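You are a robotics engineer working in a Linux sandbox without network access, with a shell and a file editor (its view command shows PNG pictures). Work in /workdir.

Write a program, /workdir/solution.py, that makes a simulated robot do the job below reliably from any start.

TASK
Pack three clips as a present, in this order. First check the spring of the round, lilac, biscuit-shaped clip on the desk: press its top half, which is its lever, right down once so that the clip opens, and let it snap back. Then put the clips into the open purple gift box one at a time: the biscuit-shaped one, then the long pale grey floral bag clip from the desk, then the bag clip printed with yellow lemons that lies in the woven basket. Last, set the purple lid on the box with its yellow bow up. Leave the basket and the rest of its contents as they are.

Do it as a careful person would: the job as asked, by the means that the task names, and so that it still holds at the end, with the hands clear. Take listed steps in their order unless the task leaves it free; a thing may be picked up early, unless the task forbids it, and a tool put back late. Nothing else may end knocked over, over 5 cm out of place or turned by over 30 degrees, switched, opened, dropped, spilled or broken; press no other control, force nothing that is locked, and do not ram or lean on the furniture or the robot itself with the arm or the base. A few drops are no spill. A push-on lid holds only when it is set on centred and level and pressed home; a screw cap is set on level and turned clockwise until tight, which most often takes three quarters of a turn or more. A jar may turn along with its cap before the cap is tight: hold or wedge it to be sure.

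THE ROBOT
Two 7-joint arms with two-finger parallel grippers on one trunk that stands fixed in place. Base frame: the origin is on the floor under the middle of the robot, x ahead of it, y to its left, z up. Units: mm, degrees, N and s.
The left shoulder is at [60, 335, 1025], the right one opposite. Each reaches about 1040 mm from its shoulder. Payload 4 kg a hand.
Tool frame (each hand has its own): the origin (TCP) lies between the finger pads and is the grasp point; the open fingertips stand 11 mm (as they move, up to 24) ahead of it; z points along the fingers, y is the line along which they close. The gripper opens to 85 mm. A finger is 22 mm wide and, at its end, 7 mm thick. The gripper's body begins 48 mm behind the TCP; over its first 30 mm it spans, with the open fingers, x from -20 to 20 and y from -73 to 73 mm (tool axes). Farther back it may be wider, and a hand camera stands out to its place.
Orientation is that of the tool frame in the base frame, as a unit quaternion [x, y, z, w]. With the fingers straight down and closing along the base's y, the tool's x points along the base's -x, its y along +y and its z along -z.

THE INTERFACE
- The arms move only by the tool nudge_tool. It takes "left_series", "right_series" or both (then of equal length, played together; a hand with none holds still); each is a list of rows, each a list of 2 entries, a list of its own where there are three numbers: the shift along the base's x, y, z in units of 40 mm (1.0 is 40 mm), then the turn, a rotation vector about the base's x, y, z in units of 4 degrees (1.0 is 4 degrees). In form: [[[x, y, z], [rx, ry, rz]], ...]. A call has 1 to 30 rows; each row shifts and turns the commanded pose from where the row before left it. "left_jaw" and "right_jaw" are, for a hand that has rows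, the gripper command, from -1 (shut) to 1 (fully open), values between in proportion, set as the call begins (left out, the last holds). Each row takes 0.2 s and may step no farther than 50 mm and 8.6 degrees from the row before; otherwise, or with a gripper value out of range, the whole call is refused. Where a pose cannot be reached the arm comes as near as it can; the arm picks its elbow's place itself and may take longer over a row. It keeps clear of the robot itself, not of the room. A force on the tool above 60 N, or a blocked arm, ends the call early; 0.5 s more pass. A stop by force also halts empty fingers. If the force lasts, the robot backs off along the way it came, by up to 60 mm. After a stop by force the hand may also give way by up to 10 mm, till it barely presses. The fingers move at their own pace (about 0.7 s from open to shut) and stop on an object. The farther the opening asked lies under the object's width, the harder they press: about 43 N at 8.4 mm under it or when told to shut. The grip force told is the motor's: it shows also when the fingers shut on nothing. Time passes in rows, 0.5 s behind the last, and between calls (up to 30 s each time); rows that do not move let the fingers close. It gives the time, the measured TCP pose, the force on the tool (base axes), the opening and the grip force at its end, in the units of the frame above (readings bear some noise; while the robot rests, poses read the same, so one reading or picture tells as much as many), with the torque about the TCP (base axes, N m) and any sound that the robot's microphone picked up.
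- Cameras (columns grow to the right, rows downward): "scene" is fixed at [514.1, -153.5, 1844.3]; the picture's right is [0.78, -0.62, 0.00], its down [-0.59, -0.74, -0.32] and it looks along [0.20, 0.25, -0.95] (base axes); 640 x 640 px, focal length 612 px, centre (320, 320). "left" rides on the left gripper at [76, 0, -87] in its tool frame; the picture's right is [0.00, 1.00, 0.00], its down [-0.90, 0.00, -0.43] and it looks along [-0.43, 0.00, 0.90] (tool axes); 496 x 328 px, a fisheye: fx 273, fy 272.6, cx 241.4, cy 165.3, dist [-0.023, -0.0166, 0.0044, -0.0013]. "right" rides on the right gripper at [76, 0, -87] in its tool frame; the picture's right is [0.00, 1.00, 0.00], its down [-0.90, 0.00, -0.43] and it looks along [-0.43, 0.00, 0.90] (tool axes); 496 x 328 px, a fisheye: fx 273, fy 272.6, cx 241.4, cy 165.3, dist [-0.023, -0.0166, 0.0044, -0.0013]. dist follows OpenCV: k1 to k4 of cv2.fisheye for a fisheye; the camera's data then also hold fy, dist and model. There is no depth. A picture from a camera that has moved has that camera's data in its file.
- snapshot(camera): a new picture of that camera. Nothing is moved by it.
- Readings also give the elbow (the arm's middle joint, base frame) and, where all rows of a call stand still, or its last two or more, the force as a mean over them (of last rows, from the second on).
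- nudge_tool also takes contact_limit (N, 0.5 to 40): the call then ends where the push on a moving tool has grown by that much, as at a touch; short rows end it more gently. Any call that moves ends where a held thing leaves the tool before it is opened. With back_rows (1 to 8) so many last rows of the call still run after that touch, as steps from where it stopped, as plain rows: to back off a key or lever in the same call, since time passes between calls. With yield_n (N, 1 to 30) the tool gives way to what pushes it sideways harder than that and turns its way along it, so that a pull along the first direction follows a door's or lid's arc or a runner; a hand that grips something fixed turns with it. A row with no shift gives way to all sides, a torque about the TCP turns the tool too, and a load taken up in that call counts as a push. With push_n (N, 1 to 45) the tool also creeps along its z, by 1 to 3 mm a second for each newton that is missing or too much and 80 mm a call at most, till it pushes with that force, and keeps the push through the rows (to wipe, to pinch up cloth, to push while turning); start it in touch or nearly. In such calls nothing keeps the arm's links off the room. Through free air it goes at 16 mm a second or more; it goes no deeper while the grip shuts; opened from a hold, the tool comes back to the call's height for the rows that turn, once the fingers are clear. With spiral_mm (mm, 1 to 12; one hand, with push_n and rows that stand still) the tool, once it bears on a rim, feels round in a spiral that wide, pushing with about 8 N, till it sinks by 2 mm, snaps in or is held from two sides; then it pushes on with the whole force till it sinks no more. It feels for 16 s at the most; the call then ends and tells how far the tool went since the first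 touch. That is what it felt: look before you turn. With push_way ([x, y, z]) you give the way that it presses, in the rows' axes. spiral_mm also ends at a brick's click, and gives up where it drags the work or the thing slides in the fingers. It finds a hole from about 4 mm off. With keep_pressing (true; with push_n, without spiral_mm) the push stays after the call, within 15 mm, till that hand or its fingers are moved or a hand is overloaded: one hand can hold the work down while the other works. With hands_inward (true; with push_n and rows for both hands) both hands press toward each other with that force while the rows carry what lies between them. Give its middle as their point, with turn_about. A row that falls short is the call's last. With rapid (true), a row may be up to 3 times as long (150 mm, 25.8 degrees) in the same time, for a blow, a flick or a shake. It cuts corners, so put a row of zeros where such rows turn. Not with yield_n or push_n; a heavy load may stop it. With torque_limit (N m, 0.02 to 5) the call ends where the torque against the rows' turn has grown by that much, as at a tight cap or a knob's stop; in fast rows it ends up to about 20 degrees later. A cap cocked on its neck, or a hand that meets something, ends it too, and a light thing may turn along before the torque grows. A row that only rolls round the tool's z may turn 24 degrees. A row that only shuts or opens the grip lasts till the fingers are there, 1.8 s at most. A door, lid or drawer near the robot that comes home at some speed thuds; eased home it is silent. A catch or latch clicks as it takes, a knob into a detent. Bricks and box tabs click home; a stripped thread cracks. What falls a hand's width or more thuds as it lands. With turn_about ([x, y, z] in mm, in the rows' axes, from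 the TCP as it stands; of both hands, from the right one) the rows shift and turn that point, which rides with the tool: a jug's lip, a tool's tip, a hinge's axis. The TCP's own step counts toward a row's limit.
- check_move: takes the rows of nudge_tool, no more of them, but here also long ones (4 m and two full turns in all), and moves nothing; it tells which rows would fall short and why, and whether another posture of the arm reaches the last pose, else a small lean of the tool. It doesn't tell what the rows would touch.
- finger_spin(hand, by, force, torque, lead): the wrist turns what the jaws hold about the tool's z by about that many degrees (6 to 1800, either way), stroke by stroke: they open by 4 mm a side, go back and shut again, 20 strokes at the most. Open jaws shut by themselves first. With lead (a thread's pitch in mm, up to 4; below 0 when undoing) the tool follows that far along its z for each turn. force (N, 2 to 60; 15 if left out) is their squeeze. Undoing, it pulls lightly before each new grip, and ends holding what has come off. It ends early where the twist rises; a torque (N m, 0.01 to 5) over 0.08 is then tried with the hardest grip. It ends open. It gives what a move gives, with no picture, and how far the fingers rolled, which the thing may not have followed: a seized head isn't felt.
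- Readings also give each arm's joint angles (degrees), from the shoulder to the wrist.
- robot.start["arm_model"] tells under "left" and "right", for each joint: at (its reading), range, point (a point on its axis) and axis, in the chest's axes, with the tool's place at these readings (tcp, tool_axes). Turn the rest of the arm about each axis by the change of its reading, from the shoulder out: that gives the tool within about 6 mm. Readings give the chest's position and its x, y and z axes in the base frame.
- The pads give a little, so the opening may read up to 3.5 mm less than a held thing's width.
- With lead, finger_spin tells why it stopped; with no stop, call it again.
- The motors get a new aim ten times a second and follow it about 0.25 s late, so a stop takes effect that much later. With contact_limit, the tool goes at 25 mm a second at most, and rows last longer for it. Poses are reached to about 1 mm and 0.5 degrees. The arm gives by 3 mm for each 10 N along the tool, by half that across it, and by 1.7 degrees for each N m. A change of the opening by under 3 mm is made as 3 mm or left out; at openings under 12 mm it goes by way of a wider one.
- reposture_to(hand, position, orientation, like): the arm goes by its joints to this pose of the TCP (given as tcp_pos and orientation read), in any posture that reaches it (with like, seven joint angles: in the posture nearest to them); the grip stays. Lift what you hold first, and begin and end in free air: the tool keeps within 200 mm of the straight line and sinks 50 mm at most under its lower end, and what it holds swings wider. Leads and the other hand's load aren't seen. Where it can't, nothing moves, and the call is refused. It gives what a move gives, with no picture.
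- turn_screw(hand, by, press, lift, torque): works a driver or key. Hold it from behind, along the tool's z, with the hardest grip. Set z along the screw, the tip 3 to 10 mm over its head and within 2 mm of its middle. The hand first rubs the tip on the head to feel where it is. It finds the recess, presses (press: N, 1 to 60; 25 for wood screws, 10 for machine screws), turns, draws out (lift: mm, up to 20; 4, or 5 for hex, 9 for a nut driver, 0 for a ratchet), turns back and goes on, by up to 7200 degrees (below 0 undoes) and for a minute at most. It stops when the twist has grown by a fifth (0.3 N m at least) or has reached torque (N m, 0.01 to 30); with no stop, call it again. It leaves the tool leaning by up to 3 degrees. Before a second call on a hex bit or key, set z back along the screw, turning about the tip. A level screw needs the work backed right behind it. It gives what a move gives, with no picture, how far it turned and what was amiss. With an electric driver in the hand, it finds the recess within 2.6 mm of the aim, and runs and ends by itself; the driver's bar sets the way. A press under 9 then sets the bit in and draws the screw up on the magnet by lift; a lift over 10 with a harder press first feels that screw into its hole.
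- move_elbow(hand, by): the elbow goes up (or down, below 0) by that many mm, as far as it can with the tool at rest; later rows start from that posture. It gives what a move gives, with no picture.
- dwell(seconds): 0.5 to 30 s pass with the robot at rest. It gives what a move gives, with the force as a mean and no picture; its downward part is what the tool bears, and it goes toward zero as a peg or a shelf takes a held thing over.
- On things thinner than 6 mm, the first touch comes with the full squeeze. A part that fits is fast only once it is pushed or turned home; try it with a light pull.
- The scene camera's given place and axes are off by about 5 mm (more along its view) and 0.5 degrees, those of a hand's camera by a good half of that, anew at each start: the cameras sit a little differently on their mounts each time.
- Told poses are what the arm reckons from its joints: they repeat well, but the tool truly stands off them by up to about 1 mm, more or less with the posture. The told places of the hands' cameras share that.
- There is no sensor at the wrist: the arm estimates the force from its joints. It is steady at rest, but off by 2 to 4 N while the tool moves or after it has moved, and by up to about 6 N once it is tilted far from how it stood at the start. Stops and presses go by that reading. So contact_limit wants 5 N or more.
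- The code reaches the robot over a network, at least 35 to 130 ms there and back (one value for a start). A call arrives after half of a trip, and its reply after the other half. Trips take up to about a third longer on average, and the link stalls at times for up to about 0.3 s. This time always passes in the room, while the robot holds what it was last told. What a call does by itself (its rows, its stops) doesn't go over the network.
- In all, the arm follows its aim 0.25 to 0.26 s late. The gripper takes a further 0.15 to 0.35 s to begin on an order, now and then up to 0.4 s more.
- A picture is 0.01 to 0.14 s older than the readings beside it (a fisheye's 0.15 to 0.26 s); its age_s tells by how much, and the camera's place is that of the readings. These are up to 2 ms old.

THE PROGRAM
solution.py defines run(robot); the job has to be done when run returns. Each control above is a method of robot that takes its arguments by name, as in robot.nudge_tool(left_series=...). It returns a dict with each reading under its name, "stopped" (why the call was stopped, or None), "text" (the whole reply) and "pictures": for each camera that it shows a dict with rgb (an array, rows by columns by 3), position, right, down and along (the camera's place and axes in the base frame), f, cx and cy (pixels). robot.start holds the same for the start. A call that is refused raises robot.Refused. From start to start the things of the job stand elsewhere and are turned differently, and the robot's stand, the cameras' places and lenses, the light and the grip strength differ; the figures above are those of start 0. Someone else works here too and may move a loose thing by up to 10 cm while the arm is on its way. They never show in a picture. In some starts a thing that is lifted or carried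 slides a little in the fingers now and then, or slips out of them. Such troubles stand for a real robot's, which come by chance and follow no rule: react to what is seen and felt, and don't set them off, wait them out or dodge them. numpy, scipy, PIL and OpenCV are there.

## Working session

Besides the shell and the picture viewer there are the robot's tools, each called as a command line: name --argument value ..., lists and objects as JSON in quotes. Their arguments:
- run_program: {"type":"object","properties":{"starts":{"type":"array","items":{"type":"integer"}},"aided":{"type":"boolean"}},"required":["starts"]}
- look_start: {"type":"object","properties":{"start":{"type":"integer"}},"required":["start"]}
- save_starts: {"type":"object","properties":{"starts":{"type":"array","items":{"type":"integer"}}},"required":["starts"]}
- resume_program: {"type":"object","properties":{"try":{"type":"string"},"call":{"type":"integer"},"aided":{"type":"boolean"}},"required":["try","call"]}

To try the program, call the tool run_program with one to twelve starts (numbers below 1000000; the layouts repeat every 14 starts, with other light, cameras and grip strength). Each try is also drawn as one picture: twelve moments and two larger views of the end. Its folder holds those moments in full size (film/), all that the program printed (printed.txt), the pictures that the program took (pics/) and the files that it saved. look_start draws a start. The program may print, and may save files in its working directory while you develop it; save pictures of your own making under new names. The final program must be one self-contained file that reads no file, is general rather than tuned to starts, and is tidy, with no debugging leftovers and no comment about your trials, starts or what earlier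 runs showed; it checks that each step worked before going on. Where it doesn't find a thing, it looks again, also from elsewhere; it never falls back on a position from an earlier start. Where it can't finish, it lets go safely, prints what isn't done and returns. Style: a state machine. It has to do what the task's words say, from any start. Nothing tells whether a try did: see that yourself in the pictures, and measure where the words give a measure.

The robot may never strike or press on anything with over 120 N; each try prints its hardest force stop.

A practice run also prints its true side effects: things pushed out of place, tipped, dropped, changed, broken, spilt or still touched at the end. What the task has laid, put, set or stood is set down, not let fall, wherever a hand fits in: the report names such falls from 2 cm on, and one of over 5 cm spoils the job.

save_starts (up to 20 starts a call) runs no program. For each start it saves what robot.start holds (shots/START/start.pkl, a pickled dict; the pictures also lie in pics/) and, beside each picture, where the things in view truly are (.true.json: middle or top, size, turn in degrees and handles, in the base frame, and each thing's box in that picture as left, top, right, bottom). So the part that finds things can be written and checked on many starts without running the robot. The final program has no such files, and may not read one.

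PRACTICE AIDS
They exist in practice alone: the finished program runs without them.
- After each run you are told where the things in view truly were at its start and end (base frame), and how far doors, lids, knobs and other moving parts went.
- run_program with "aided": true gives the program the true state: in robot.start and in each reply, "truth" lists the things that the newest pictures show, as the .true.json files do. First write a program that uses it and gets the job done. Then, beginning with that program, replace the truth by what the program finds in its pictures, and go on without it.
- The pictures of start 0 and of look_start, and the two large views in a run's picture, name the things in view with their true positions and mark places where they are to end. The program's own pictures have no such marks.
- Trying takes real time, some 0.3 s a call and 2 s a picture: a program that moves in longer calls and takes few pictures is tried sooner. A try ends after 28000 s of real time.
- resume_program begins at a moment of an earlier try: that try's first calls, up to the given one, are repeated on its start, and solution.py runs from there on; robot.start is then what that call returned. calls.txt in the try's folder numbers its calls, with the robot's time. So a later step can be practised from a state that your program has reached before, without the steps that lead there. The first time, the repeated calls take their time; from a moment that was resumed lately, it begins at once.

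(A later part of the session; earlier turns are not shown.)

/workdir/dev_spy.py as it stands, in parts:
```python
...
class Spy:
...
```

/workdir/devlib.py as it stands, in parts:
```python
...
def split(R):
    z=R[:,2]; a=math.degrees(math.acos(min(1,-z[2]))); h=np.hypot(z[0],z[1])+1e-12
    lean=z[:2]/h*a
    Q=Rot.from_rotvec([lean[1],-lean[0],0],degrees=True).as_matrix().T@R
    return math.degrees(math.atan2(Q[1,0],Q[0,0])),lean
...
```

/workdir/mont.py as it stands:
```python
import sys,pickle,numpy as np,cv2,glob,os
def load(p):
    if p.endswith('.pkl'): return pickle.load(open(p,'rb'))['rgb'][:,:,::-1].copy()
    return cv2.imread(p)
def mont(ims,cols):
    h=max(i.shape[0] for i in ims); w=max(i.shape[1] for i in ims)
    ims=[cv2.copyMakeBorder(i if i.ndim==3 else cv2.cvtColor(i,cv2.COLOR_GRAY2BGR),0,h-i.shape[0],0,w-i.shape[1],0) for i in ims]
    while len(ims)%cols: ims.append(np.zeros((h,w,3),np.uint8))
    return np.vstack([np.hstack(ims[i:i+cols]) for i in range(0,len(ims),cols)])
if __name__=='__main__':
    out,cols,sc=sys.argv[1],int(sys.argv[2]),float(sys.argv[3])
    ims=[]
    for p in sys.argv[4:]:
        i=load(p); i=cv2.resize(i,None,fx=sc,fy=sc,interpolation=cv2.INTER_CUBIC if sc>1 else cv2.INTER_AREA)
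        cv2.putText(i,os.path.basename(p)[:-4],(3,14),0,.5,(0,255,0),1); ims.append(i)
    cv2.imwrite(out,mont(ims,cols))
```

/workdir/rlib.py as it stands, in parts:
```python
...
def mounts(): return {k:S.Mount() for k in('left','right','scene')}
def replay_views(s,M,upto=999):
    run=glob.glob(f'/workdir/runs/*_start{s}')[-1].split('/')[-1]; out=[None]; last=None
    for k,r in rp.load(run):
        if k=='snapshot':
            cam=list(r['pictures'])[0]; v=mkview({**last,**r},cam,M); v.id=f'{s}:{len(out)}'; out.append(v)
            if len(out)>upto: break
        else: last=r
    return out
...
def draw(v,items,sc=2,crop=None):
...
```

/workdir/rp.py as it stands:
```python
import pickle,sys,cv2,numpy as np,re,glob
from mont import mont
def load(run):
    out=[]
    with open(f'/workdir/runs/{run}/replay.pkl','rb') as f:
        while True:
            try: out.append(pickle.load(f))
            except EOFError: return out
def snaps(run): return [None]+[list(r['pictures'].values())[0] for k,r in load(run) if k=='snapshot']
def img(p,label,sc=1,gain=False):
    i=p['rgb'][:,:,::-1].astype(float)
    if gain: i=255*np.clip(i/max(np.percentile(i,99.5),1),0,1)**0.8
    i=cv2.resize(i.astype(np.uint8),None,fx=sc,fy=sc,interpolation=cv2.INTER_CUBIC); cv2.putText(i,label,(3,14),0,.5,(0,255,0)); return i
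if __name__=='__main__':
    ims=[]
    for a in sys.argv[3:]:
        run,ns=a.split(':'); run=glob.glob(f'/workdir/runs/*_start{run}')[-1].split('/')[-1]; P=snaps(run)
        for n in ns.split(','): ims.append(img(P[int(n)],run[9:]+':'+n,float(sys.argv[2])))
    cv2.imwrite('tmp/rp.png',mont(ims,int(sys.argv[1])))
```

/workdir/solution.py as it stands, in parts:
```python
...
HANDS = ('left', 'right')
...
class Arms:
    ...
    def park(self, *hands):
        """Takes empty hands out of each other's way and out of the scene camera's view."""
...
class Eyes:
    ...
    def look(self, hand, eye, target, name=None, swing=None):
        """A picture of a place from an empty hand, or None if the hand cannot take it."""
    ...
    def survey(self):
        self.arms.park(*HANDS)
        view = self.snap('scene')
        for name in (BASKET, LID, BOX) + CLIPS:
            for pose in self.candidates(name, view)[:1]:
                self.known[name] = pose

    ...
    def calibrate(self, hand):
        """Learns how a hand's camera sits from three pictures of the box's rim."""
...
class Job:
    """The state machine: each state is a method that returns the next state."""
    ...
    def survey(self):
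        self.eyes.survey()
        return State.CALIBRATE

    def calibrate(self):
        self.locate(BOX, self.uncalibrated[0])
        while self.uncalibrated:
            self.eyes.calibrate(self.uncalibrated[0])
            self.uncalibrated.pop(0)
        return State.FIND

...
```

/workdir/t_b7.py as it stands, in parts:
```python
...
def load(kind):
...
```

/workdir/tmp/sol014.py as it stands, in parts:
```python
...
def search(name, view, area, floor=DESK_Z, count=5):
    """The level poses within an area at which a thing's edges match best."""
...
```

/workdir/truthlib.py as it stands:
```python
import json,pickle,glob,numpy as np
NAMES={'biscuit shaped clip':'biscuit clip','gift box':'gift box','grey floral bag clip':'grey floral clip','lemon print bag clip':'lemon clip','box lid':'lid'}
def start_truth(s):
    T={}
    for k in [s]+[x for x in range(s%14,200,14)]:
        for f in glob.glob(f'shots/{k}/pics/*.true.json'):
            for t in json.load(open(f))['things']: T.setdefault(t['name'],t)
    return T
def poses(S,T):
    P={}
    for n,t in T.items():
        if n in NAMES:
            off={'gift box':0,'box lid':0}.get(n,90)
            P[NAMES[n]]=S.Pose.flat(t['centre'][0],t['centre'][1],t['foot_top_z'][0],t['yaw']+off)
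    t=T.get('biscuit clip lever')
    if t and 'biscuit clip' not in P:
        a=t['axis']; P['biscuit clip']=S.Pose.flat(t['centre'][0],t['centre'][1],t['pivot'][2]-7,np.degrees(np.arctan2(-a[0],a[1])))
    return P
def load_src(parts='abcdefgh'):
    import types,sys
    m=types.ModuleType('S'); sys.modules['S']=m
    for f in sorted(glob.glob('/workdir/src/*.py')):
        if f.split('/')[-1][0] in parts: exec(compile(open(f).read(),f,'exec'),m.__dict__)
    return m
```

```bash
cd /workdir && for s in 201 202 203 204 205; do echo == $s; grep -v "^    [0-9]" runs/016_start$s/log.txt | awk '/^DROP/{n++} n>=2' | grep -v "^RECOVER\|^    REPOST" | cut -c1-110 | awk -v s=$s '(s==202||s==203){if(/^DROP lemon/)f=1; if(!f)next} {print}' | head -$([ $s = 204 ] && echo 62 || echo 16); done
```

```text
== 201
DROP grey floral clip [748. -74. 925.] tilt 34
Setback in STOW: dev drop
CHECK ['grey floral clip']
    snap 28 right
      find gift box (602.5 -21.9 759.9 y5.8 t0.0) d1.0 0.82/0.99
FIND ['grey floral clip']
    snap 29 right
      find grey floral clip (753.9 -167.9 760.0 y1.0 t0.0) d107.2 0.29/1.00
    snap 30 scene
    snap 31 right
      find grey floral clip (853.2 56.2 760.0 y-15.5 t0.0) d10.0 0.60/1.00
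PICK ['grey floral clip']
Setback in PICK: no hand can take the grey floral clip
CHECK ['grey floral clip']
    snap 32 right
      find gift box (602.5 -21.0 760.1 y5.8 t0.0) d0.9 0.84/1.00
== 202
DROP lemon clip [828. 128. 925.] tilt 35
Setback in STOW: dev drop
CHECK ['lemon clip']
    snap 42 left
      find gift box (707.7 -167.0 759.9 y72.8 t0.0) d0.3 0.83/1.00
FIND ['lemon clip']
    snap 43 left
      find lemon clip (965.9 257.3 760.0 y-18.1 t0.0) d182.1 0.29/1.00
    snap 44 scene
    snap 45 left
      find lemon clip (905.3 224.9 769.0 y-13.8 t0.0) d3.0 0.22/1.00
    snap 46 left
      find lemon clip (996.1 227.2 769.0 y168.1 t0.0) d66.3 0.26/1.00
    snap 47 right
      find lemon clip (428.8 -393.5 760.0 y-137.4 t0.0) d125.7 0.17/0.66
    snap 48 right
== 203
DROP lemon clip [735. 244. 925.] tilt 51
Setback in STOW: dev drop
CHECK ['lemon clip']
    snap 43 left
      find gift box (536.1 -63.4 760.0 y79.7 t0.0) d2.1 0.84/0.94
FIND ['lemon clip']
    snap 44 left
      find lemon clip (733.4 168.9 768.9 y-55.1 t0.0) d50.7 0.50/1.00
    snap 45 left
      find lemon clip (734.2 168.3 760.0 y-55.2 t0.0) d0.9 0.58/1.00
PICK ['lemon clip']
Setback in PICK: no hand can take the lemon clip
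CHECK ['lemon clip']
    snap 46 left
      find gift box (536.2 -63.7 760.0 y79.7 t0.0) d0.2 0.85/0.94
FIND ['lemon clip']
== 204
DROP grey floral clip [ 771. -157.  925.] tilt 28
Setback in STOW: dev drop
CHECK ['grey floral clip']
    snap 30 left
      find gift box (541.0 -23.9 760.0 y76.0 t0.0) d0.7 0.75/0.97
FIND ['grey floral clip']
    snap 31 right
      find grey floral clip (779.7 -186.5 760.0 y-46.3 t0.0) d1.4 0.10/1.00
    snap 32 scene
    snap 33 left
      find grey floral clip (829.5 282.2 769.0 y20.2 t0.0) d4.5 0.81/1.00
      fit find basket (953.2 230.2 760.1 y-1.3 t0.0) d7.8 0.48/0.74
PICK ['grey floral clip']
      grasp left [842.6 287.  796.2] rel 0 lean [ -0. -15.   0.] gap 44.0 cost 17.7
    snap 34 left
      find grey floral clip (829.9 281.2 769.0 y19.8 t0.0) d1.0 0.78/1.00
    snap 35 left
      find grey floral clip (829.6 282.6 769.1 y20.1 t0.0) d1.4 0.70/1.00
STOW ['grey floral clip']
    snap 36 left
      find gift box (541.7 -23.7 760.0 y76.2 t0.0) d0.7 0.92/0.55
      fit box_has_stayed gift box (541.7 -23.7 760.1 y76.2 t0.0) d0.0 0.92/0.55
    snap 37 left
      find gift box (541.3 -23.4 759.8 y76.1 t0.0) d0.5 0.57/0.46
      fit box_has_stayed gift box (541.6 -23.8 759.5 y76.1 t0.1) d0.4 0.59/0.47
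CHECK ['grey floral clip']
    snap 38 left
      find gift box (541.6 -23.7 760.0 y76.1 t0.0) d0.6 0.75/0.96
      find grey floral clip (612.8 40.2 768.3 y-20.4 t2.9) d80.8 0.40/1.00
Done: put the grey floral clip in the box
FIND ['lemon clip']
    snap 39 left
      find lemon clip (911.8 254.5 769.0 y-24.0 t0.0) d91.7 0.33/0.77
    snap 40 scene
    snap 41 left
      find lemon clip (909.9 309.3 769.0 y12.6 t0.0) d103.4 0.22/1.00
    snap 42 left
      find lemon clip (906.1 307.3 769.0 y4.7 t0.0) d4.5 0.21/1.00
    snap 43 right
      find lemon clip (427.7 -392.7 760.0 y-136.4 t0.0) d127.1 0.20/0.62
    snap 44 right
      find lemon clip (436.7 -215.4 760.0 y-105.2 t0.0) d86.9 0.13/0.96
    snap 45 right
      find lemon clip (397.7 31.8 760.0 y-12.9 t0.0) d126.3 0.13/1.00
    snap 46 left
      find lemon clip (429.9 206.8 760.0 y138.9 t0.0) d96.0 0.13/1.00
    snap 47 right
      find lemon clip (734.8 -556.6 790.0 y113.4 t0.0) d88.9 0.20/0.84
    snap 48 right
      find lemon clip (782.5 -239.7 760.0 y-4.4 t0.0) d2.5 0.03/1.00
    snap 49 right
      find lemon clip (883.6 117.3 760.0 y-78.8 t0.0) d156.5 0.21/0.85
    snap 50 left
      find lemon clip (851.1 239.0 769.0 y-7.9 t0.0) d71.1 0.24/0.86
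Setback in FIND: the lemon clip is nowhere to be seen
FIND ['lemon clip']
    snap 51 scene
    snap 52 left
      find lemon clip (910.1 310.2 769.0 y13.1 t0.0) d102.1 0.22/1.00
    snap 53 left
      find lemon clip (906.0 307.3 769.0 y4.0 t0.0) d4.7 0.21/1.00
    snap 54 right
== 205
DROP grey floral clip [ 763. -197.  925.] tilt 25
Setback in STOW: dev drop
CHECK ['grey floral clip']
    snap 28 right
      find gift box (544.6 -128.0 760.0 y74.4 t0.0) d1.1 0.73/1.00
FIND ['grey floral clip']
    snap 29 right
      find grey floral clip (853.1 -191.5 760.0 y-96.1 t0.0) d59.9 0.20/1.00
    snap 30 scene
    snap 31 left
      find grey floral clip (828.8 233.1 769.0 y20.0 t0.0) d4.9 0.82/1.00
      fit find basket (952.4 181.4 760.1 y-1.6 t0.0) d6.8 0.47/0.75
PICK ['grey floral clip']
Setback in PICK: no hand can take the grey floral clip
CHECK ['grey floral clip']
    snap 32 left
```

```bash
cd /workdir && python - <<'EOF'
import glob,re
for f in sorted(glob.glob('runs/0*/log.txt')):
    if f.split('/')[1][:3] in('015','016'): continue
    L=open(f).read().split('\n'); st=''
    for i,l in enumerate(L):
        m=re.match(r'([A-Z_]+) (\[.*\])',l)
        if m: st=m[0]
        if 'left the tool' in l and l.startswith('    ') :
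            p=re.search(r'\[(.*?)\]',l)[1]; name=re.search(r"'(.*)'",st)[1]
            nx=[re.search(r'\((.*?) t',x)[1] for x in L[i:i+80] if x.startswith('      find '+name) and float(x.split()[-1].split('/')[0])>.5][:1]
            print(f.split('/')[1],st,'|',p,re.search(r'row \d+',l)[0],'->',nx)
EOF
python rp.py 3 1 201:31 203:45 205:29,30 202:44 204:32
```

```text
009_start101 STOW ['grey floral clip'] | 687.7, -144.1, 918.3 row 5 -> ['794.5 -178.9 760.1 y8.5']
009_start101 CAP ['lid'] | 599.7, -287.1, 972.8 row 5 -> ['567.2 -299.9 760.1 y167.5']
009_start103 PICK ['lemon clip'] | 841.7, 286.8, 914.8 row 3 -> ['842.7 272.9 769.0 y4.2']
010_start105 STOW ['biscuit clip'] | 545.2, -78.2, 925.8 row 23 -> ['547.1 -84.0 759.3 y-55.3']
010_start108 STOW ['biscuit clip'] | 676.8, -157.4, 886.3 row 1 -> ['683.1 -163.1 757.3 y-37.9']
010_start108 PICK ['lemon clip'] | 889.9, 296.9, 831.0 row 2 -> ['881.4 296.4 769.0 y4.6']
010_start109 CAP ['lid'] | 664.4, -294.3, 971.8 row 4 -> ['710.1 -333.5 760.4 y3.7']
010_start114 PICK ['grey floral clip'] | 811.7, -104.0, 821.5 row 2 -> ['815.2 -85.5 760.1 y-64.3']
013_start104 STOW ['biscuit clip'] | 679.5, -12.9, 918.5 row 6 -> ['693.1 30.1 759.9 y1.7']
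013_start116 STOW ['biscuit clip'] | 599.3, -16.5, 925.1 row 15 -> ['600.0 -9.4 759.5 y-68.5']
013_start116 PICK ['grey floral clip'] | 753.7, -42.9, 914.9 row 4 -> ['702.2 -52.5 760.0 y178.5']
013_start119 STOW ['biscuit clip'] | 498.4, 75.6, 916.8 row 9 -> ['470.3 94.8 759.9 y44.1']
013_start119 PICK ['lemon clip'] | 796.4, 339.6, 830.2 row 1 -> ['785.8 336.0 769.0 y18.9']
013_start121 STOW ['biscuit clip'] | 569.4, -28.1, 918.8 row 10 -> ['548.6 4.2 759.9 y-64.8']
013_start121 PICK ['lid'] | 714.9, -417.8, 951.5 row 4 -> ['702.4 -430.8 760.2 y-149.6']
014_start125 STOW ['grey floral clip'] | 690.6, -108.9, 918.3 row 6 -> ['815.2 -225.9 760.1 y-168.4']
014_start125 PICK ['lemon clip'] | 795.4, 237.4, 826.0 row 2 -> ['784.9 234.9 769.0 y25.1']
014_start129 PICK ['biscuit clip'] | 488.3, 96.9, 914.2 row 4 -> ['488.0 101.8 759.9 y123.8']
014_start129 CAP ['lid'] | 582.4, -140.1, 974.4 row 4 -> ['590.8 -224.4 767.7 y-177.6']
014_start133 PICK ['grey floral clip'] | 696.0, -139.6, 818.0 row 2 -> ['675.9 -155.3 760.1 y-17.2']
014_start135 PICK ['grey floral clip'] | 808.1, -210.6, 818.4 row 2 -> ['787.5 -202.6 760.1 y161.6']
014_start135 PICK ['grey floral clip'] | 763.8, -194.6, 916.4 row 4 -> ['712.7 -99.3 760.0 y55.0']
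```

View /workdir/tmp/rp.png

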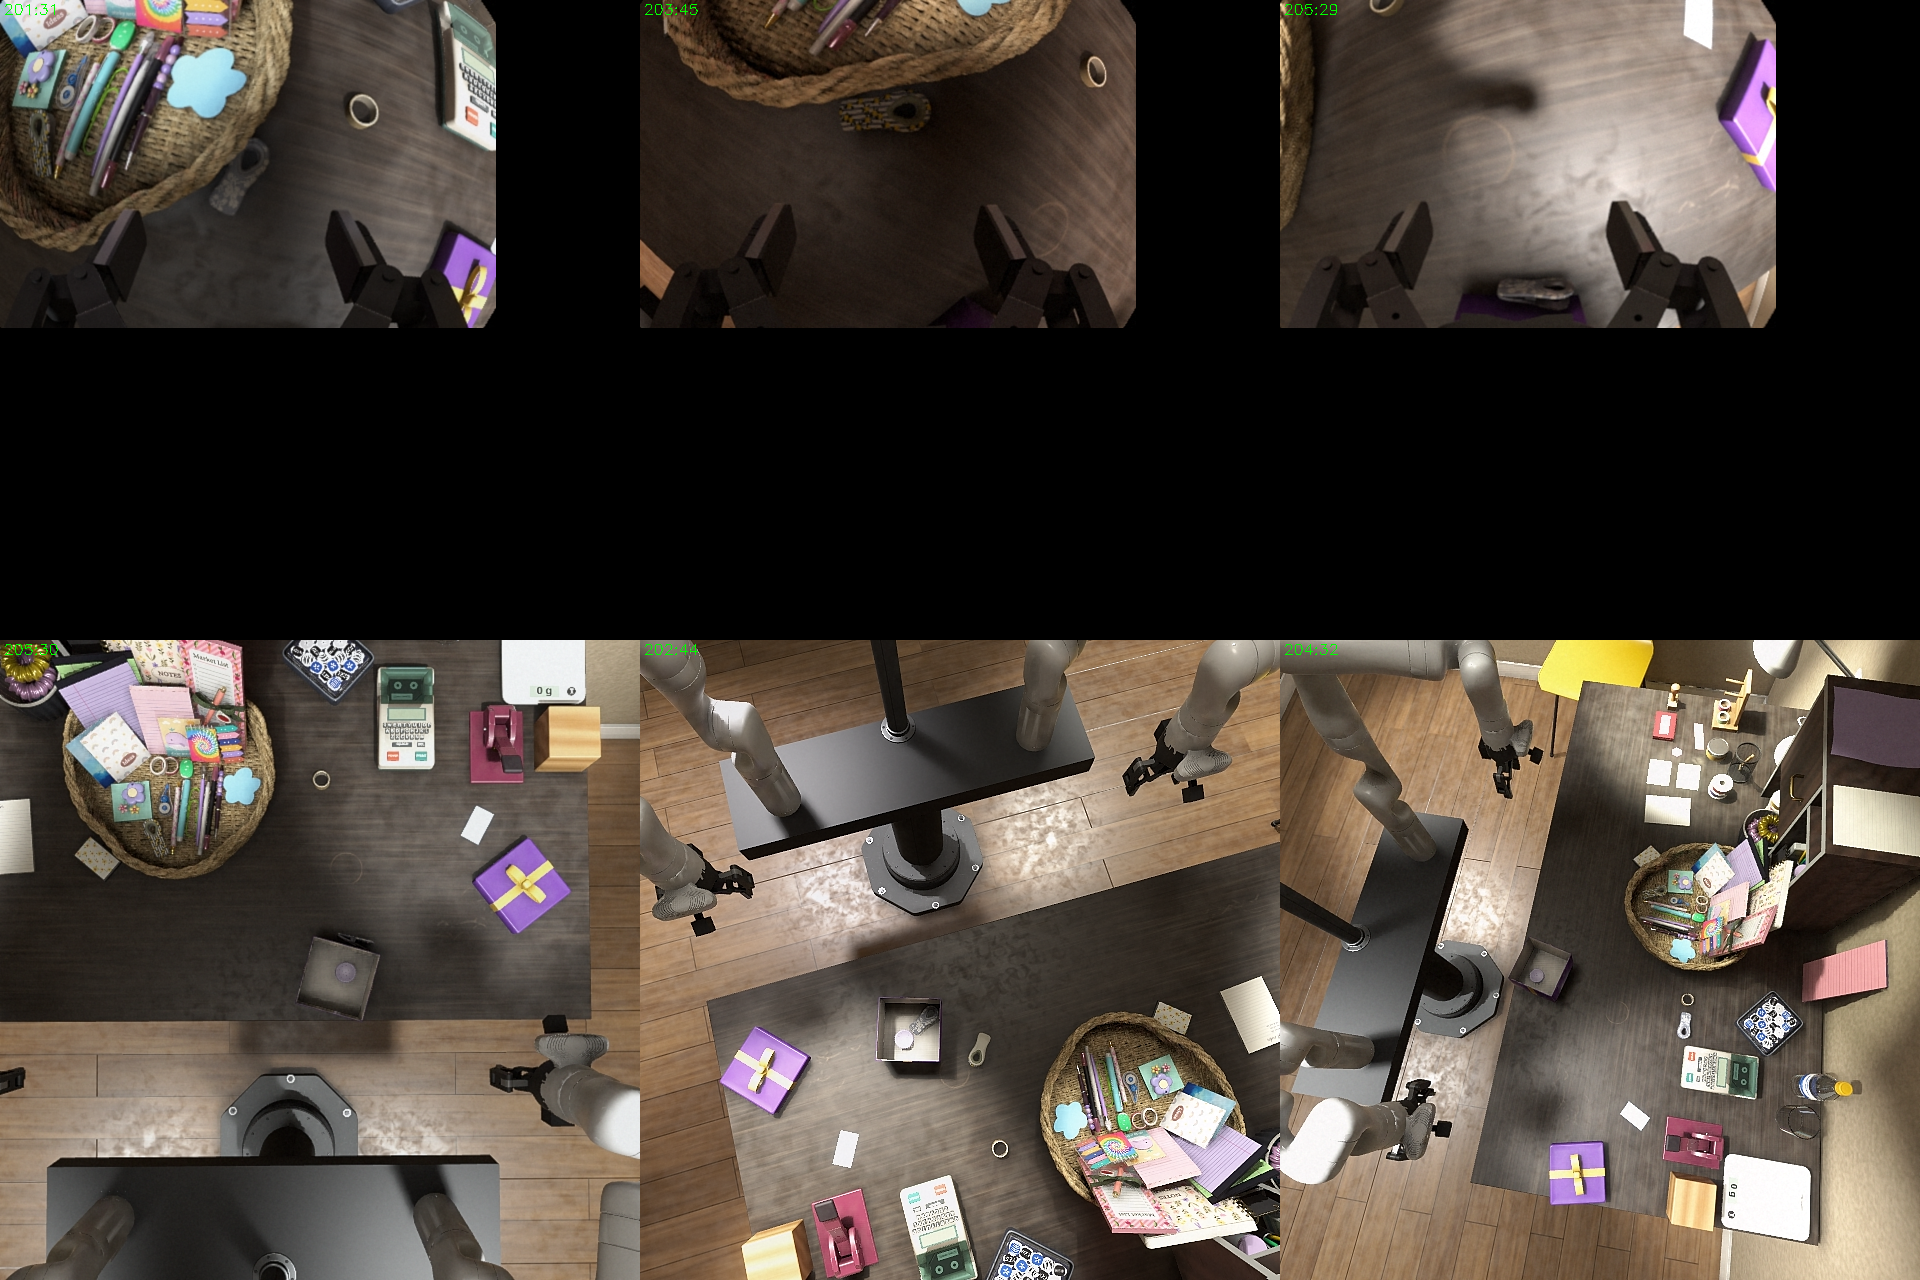

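```bash
cd /workdir && grep -n -B12 -A1 "not round the hand" runs/016_start200/log.txt | head -34 | cut -c1-150; grep -h -A2 "CL" runs/01[346]*/log.txt >/dev/null; python - <<'EOF'
import glob,re
R=[]
for f in sorted(glob.glob('runs/01[346]*/log.txt')):
    L=open(f).read().split('\n'); st=''
    for i,l in enumerate(L):
        m=re.match(r'([A-Z_]+) (\[.*\])',l)
        if m: st=m[1]
        m=re.match(r'\s+snap (\d+)',l)
        if m: n=m[1]
        if 'fit box_has_stayed' in l and st=='STOW' and ' CL' in L[i-3]:
            sc,se=map(float,l.split()[-1].split('/')); R.append((sc,se,f.split('start')[1][:3]+':'+n))
print(len(R),sorted(R)[:14]); print(sorted(R,key=lambda r:r[1])[:8])
EOF
```

```text
176-    188.9 r n6 [706.6, -87.4, 786.7] h6 l0 F[1.4, -1.1, 2.7] g29.7/26.1 q[38, 28, 76, -25]  
177-    190.0 r n2 [707.6, -87.3, 816.3] h6 l0 F[1.1, -0.6, -1.4] g29.7/26.1 q[35, 28, 80, -24]  
178-    191.4 r n4 [706.9, -87.4, 914.6] h6 l0 F[1.7, 1.4, -1.0] g29.7/26.2 q[23, 26, 94, -21]  
179-STOW ['grey floral clip']
180-    193.1 r n5 [589.0, -3.6, 924.0] h3 l7 F[2.3, -0.2, 0.1] g29.7/26.3 q[41, 23, 92, -38]  
181-    snap 36 right
182-      find gift box (596.8 -4.6 760.0 y48.1 t0.0) d1.0 0.91/0.68
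183-      fit box_has_stayed gift box (596.8 -4.6 760.0 y48.1 t0.1) d0.1 0.91/0.68
184-    199.3 r n4 [589.2, -4.0, 793.4] h3 l7 F[1.8, -1.2, -0.7] g29.7/25.6 q[52, 25, 75, -40] CL 
185-    snap 37 right
186-      find gift box (596.3 -3.4 760.0 y48.8 t0.0) d0.4 0.39/0.05
187-      fit box_has_stayed gift box (596.2 -3.4 760.0 y48.8 t0.0) d0.1 0.36/0.05
188:Setback in STOW: the gift box is not round the hand
189-RECOVER ['grey floral clip']
190-    200.9 r n4 [589.0, -4.2, 915.2] h3 l7 F[2.3, -0.2, 0.5] g29.7/26.2 q[43, 22, 89, -38]  
191-STOW ['grey floral clip']
192-    202.1 r n2 [589.0, -4.5, 924.3] h3 l7 F[-0.1, -0.8, 0.9] g29.7/26.2 q[41, 22, 92, -37]  
193-    snap 38 right
194-      find gift box (597.3 -5.2 760.0 y48.0 t0.0) d1.6 0.90/0.68
195-      fit box_has_stayed gift box (597.3 -5.1 760.0 y48.0 t0.1) d0.0 0.91/0.68
196-    208.3 r n4 [588.7, -4.2, 792.2] h3 l7 F[2.0, -1.3, 0.8] g29.7/25.6 q[53, 24, 74, -40] CL 
197-    snap 39 right
198-      find gift box (596.2 -3.4 760.0 y45.9 t0.0) d0.4 0.34/0.06
199-      fit box_has_stayed gift box (596.2 -3.4 760.0 y45.9 t0.0) d0.0 0.34/0.06
200:Setback in STOW: the gift box is not round the hand
201-RECOVER ['grey floral clip']
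202-    209.9 r n4 [588.5, -4.0, 916.1] h3 l7 F[-0.1, 0.1, -0.4] g29.7/26.2 q[43, 23, 89, -38]  
203-STOW ['grey floral clip']
204-    211.1 r n2 [589.1, -4.5, 924.7] h4 l7 F[1.6, -1.4, 1.1] g29.7/26.2 q[42, 23, 91, -38]  
205-    snap 40 right
206-      find gift box (596.7 -5.1 760.0 y48.0 t0.0) d1.4 0.91/0.68
207-      fit box_has_stayed gift box (596.7 -5.0 759.9 y48.0 t0.1) d0.0 0.91/0.68
208-    217.4 r n4 [588.6, -4.0, 792.3] h3 l7 F[1.4, -1.6, 2.1] g29.7/25.9 q[52, 25, 75, -40] CL 
209-    snap 41 right
86 [(0.34, 0.06, '200:39'), (0.36, 0.05, '200:37'), (0.42, 0.05, '200:43'), (0.46, 0.04, '200:41'), (0.52, 0.27, '117:25'), (0.53, 0.34, '202:25'), (0.55, 0.39, '120:19'), (0.55, 0.48, '120:34'), (0.56, 0.35, '203:38'), (0.57, 0.43, '129:29'), (0.57, 0.44, '127:19'), (0.57, 0.45, '122:30'), (0.57, 0.47, '126:19'), (0.58, 0.48, '130:30')]
[(0.46, 0.04, '200:41'), (0.36, 0.05, '200:37'), (0.42, 0.05, '200:43'), (0.34, 0.06, '200:39'), (0.64, 0.25, '107:29'), (0.73, 0.25, '124:25'), (0.52, 0.27, '117:25'), (0.68, 0.32, '126:25')]
```

```bash
cd /workdir && for s in 201 202 203 204 205; do echo $s $(grep -B1 "^DROP" runs/016_start$s/log.txt | tail -2 | head -1 | cut -c1-12); done; head -5 runs/016_start205/calls.txt | cut -c1-200; cat > findcall.py <<'EOF'
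import sys,rp,re
for run in sys.argv[1:]:
    L=open(f'runs/{run}/log.txt').read().split('\n'); n=0; out=[]
    for i,l in enumerate(L):
        if l.startswith('DROP'): out.append((l,L[i+1].split()[0]))
    print(run,out)
EOF
python findcall.py 016_start20{1,2,3,4,5}
```

```text
201 149.1 r
202 247.7 l
203 267.3 l
204 180.5 l
205 172.2 r
1 5.4 s nudge_tool
2 5.6 s snapshot
3 17.9 s nudge_tool
4 18.1 s snapshot
5 20.2 s nudge_tool
016_start201 [('DROP biscuit clip [662. 134. 925.] tilt 58', '87.3'), ('DROP grey floral clip [748. -74. 925.] tilt 34', '151.3')]
016_start202 [('DROP biscuit clip [665.  57. 925.] tilt 42', '99.4'), ('DROP grey floral clip [ 842. -205.  925.] tilt 50', '173.9'), ('DROP lemon clip [828. 128. 925.] tilt 35', '249.9')]
016_start203 [('DROP biscuit clip [494. 108. 925.] tilt 52', '99.1'), ('DROP grey floral clip [ 674. -129.  925.] tilt 27', '180.4'), ('DROP lemon clip [735. 244. 925.] tilt 51', '269.5')]
016_start204 [('DROP biscuit clip [554. 120. 925.] tilt 39', '98.0'), ('DROP grey floral clip [ 771. -157.  925.] tilt 28', '182.7')]
016_start205 [('DROP biscuit clip [572.  20. 925.] tilt 28', '108.0'), ('DROP grey floral clip [ 763. -197.  925.] tilt 25', '175.2')]
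```

```bash
cd /workdir && for a in 201:151.3 202:249.9 203:269.5 204:182.7 205:175.2; do echo $a $(grep " ${a#*:} s" runs/016_start${a%:*}/calls.txt); done
cat src/*.py dev_spy.py > solution.py && cat >> solution.py <<'EOF'

def run(robot):
    J=Job(Spy(robot)); A,E=J.arms,J.eyes
    A.park(*HANDS); E.survey(); J.calibrate()
    t=np.array([620.,-165,760])
    for eye,sw in [(t+[0,0,240],0),(t+[0,0,240],70),(t+[40,-12,240],0),(t+[120,-35,240],0),(t+[40,100,240],0),(t+[40,-100,240],-60)]:
        E.look('right',eye,t,swing=sw)
    import pickle; pickle.dump({k:m.offset for k,m in E.mounts.items()},open('mounts.pkl','wb'))
EOF
```

```text
201:151.3 80 151.3 s nudge_tool
202:249.9 137 249.9 s nudge_tool
203:269.5 134 269.5 s nudge_tool
204:182.7 93 182.7 s nudge_tool
205:175.2 82 175.2 s nudge_tool
```

resume_program --try "016_start205" --call 82 --aided true

```text
start 205: the program ran to its end; ended at 233 s after 30 calls; force stops 0; side effects: none; picture: runs/017_start205/film.png
truly, at the start (base frame, mm): biscuit clip lever middle [569.0, 25.0, 770.0], turned to -0.0 degrees (shut 0.0, open 16.0); biscuit shaped clip middle [569.0, 26.0, 764.0], turned 139.0 degrees; gift box middle [546.0, -128.0, 808.0], turned -16.0 degrees; grey floral bag clip middle [830.0, -219.0, 765.0], turned 71.0 degrees; lemon print bag clip middle [830.0, 233.0, 775.0], turned -69.0 degrees; box lid middle [731.0, -503.0, 786.0], turned -142.0 degrees
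truly, at the end (base frame, mm): biscuit clip lever middle [558.0, -147.0, 774.0], turned to -0.0 degrees (shut 0.0, open 16.0); gift box middle [546.0, -128.0, 808.0], turned -16.0 degrees; grey floral bag clip middle [620.0, -165.0, 776.0], turned 63.0 degrees; lemon print bag clip middle [830.0, 233.0, 775.0], turned -69.0 degrees; box lid middle [731.0, -503.0, 786.0], turned -142.0 degrees; grey floral bag clip lever middle [627.0, -165.0, 776.0], turned to -0.0 degrees (shut 0.0, open 20.0); blue card offcut middle [860.0, -420.0, 760.0], turned -28.0 degrees; empty tape core middle [950.0, -100.0, 767.0], turned -90.0 degrees; label maker power key middle [987.0, -242.0, 801.0], slid to -0.0 (shut 0.0, open 2.0); label maker print key middle [987.0, -298.0, 801.0], slid to -0.0 (shut 0.0, open 2.0); long marker cap middle [821.0, 132.0, 775.0], turned 83.0 degrees; label maker space key middle [1010.0, -260.0, 801.0], slid to -0.0 (shut 0.0, open 2.0); label maker delete key middle [1010.0, -298.0, 801.0], slid to -0.0 (shut 0.0, open 2.0); label maker letter Z key middle [1025.0, -241.0, 801.0], slid to -0.0 (shut 0.0, open 2.0); label maker letter X key middle [1025.0, -251.0, 801.0], slid to -0.0 (shut 0.0, open 2.0); label maker letter C key middle [1025.0, -260.0, 801.0], slid to -0.0 (shut 0.0, open 2.0)
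truly, parts that move: biscuit clip lever turns from 0 (shut) to 16 (open) degrees: -0 at the start, -0 to 16 on the way, -0 at the end; grey floral bag clip lever turns from 0 (shut) to 20 (open) degrees: -0 at the start, -0 to -0 on the way, -0 at the end; lemon print bag clip lever turns from 0 (shut) to 20 (open) degrees: -0 at the start, -0 to -0 on the way, -0 at the end; top right drawer cabinet drawer slides from 0 (shut) to 315 (open) mm: 0 at the start, 0 to 0 on the way, 0 at the end; label maker power key slides from 0 (shut) to 2 (open) mm: -0 at the start, -0 to -0 on the way, -0 at the end; label maker print key slides from 0 (shut) to 2 (open) mm: -0 at the start, -0 to -0 on the way, -0 at the end; label maker space key slides from 0 (shut) to 2 (open) mm: -0 at the start, -0 to -0 on the way, -0 at the end; label maker delete key slides from 0 (shut) to 2 (open) mm: -0 at the start, -0 to -0 on the way, -0 at the end
    178.0 r n11 [399.9, -417.8, 1029.8] h-0 l0 F[-1.0, -0.2, -1.1] g46.8/0.0 q[101, 2, 71, 13]  
    snap 1 scene
CALIBRATE ['lever']
    190.0 r n8 [494.4, -135.8, 937.0] h1 l15 F[-0.4, -1.3, 1.0] g85.3/0.0 q[104, 22, 44, -46]  
    snap 2 right
      find gift box (547.7 -127.4 760.0 y74.5 t0.0) d8.7 0.72/1.00
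    192.2 r n7 [511.2, -90.9, 943.4] h-45 l15 F[-0.2, 0.2, -0.2] g85.3/0.0 q[87, 20, 62, -93]  
    snap 3 right
      find gift box (547.9 -129.3 760.0 y74.5 t0.0) d1.9 0.69/0.99
    195.5 r n12 [503.3, -152.9, 903.2] h30 l15 F[0.5, -0.9, -0.2] g85.3/0.1 q[108, 21, 35, -10]  
    snap 4 right
      find gift box (546.5 -125.7 760.0 y74.4 t0.0) d2.1 0.76/0.89
    198.8 r n12 [562.0, -177.5, 942.4] h105 l15 F[-1.7, 0.1, 0.8] g85.3/0.0 q[78, 26, 71, 71]  
    snap 5 right
      find gift box (543.1 -125.7 760.0 y74.5 t0.0) d4.9 0.78/0.98
      fit calibrate gift box (545.2 -128.0 760.0 y74.5 t0.0) d2.6 0.74/1.00
    202.7 r n15 [398.5, -417.2, 1031.2] h-0 l0 F[0.3, -0.2, -0.5] g85.3/0.0 q[101, 6, 71, 8]  
    206.9 l n17 [569.9, -83.5, 943.4] h-120 l15 F[-1.1, 0.8, 0.9] g84.8/0.1 q[42, 3, 83, 82]  
    snap 6 left
      find gift box (547.0 -129.1 760.0 y74.1 t0.0) d2.1 0.80/1.00
    210.2 l n12 [508.8, -91.3, 903.5] h-45 l15 F[-1.3, 2.0, -0.4] g84.8/0.0 q[81, -2, 46, 3]  
    snap 7 left
      find gift box (547.2 -126.3 760.0 y74.1 t0.0) d2.7 0.82/0.89
    213.4 l n12 [509.6, -169.8, 945.2] h31 l18 F[-0.8, 2.8, 0.8] g84.8/0.1 q[59, -9, 64, -77]  
    snap 8 left
      find gift box (544.8 -125.2 760.0 y74.0 t0.0) d2.8 0.82/0.98
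      fit calibrate gift box (545.4 -127.2 760.0 y74.1 t0.1) d0.8 0.81/1.00
    217.4 l n15 [400.3, 420.5, 1030.6] h-0 l0 F[-1.4, 0.7, -1.0] g84.8/0.0 q[102, -6, 72, 22]  
    220.0 r n10 [570.2, -178.2, 896.2] h15 l15 F[0.0, -0.5, 0.5] g85.3/0.1 q[98, 29, 41, -26]  
    snap 9 right
    223.0 r n11 [606.9, -215.4, 896.4] h75 l15 F[0.2, 0.7, -0.3] g85.3/0.0 q[82, 32, 59, 43]  
    snap 10 right
    226.0 r n11 [598.2, -194.0, 904.5] h15 l8 F[-0.4, 0.2, 1.4] g85.3/0.1 q[84, 27, 56, -20]  
    snap 11 right
    228.0 r n6 [649.1, -197.4, 928.7] h16 l21 F[0.9, -1.1, 0.4] g85.3/0.0 q[43, 14, 92, -1]  
    snap 12 right
    230.2 r n7 [593.9, -113.0, 918.6] h15 l20 F[-0.9, -0.6, 0.6] g85.3/0.1 q[63, 37, 83, -33]  
    snap 13 right
    232.9 r n10 [607.6, -194.7, 924.6] h-44 l13 F[-0.1, -1.0, 0.4] g85.3/0.0 q[76, 7, 62, -60]  
    snap 14 right
```

```bash
cd /workdir && cat > t_e1.py <<'EOF'
from rlib import *
M=mounts()
for k,o in pickle.load(open('runs/017_start205/mounts.pkl','rb')).items(): M[k].offset=o
V=replay_views(205,M)
cv2.imwrite('tmp/rp.png',mont([draw(v,[],sc=4,crop=(np.array([623,-165,780.]),62)) for v in V[9:15]],3))
EOF
python t_e1.py
```

```text
(no output)
```

View /workdir/tmp/rp.png

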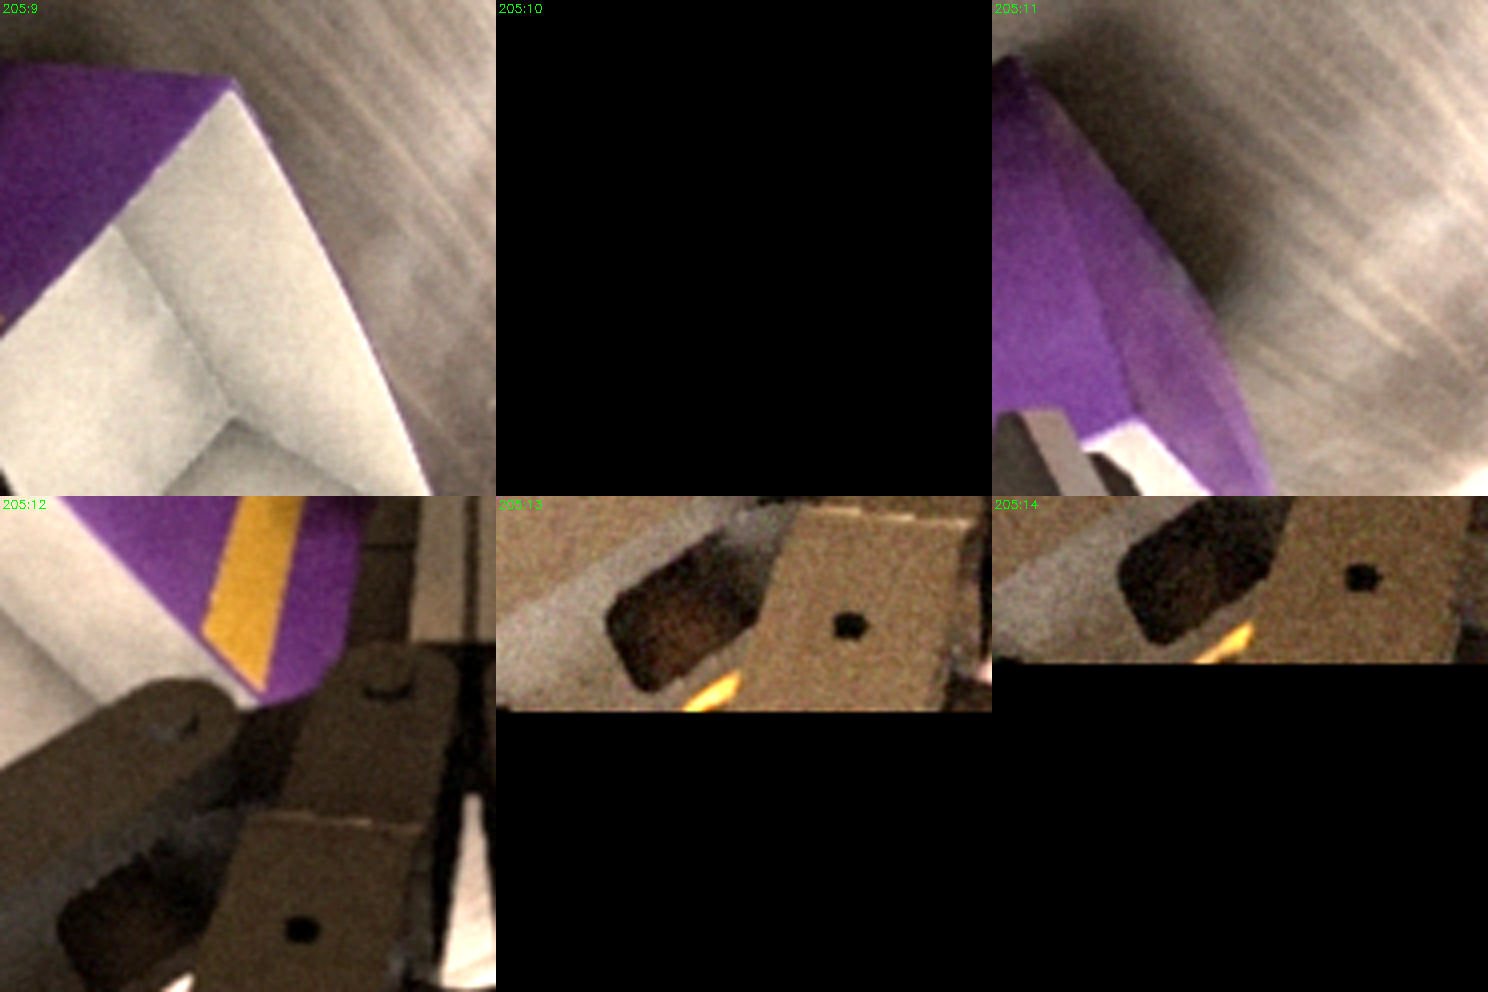

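```bash
cd /workdir && sed -i "s#run=glob.glob(f'/workdir/runs/\*_start{s}')\[-1\]#run=sorted(glob.glob(f'/workdir/runs/*_start{s}'))[-1]#" rlib.py && grep -n "sorted(glob" rlib.py rp.py | cut -c1-140; python t_e1.py
```

```text
rlib.py:25:    run=sorted(glob.glob(f'/workdir/runs/*_start{s}'))[-1].split('/')[-1]; out=[None]; last=None
```

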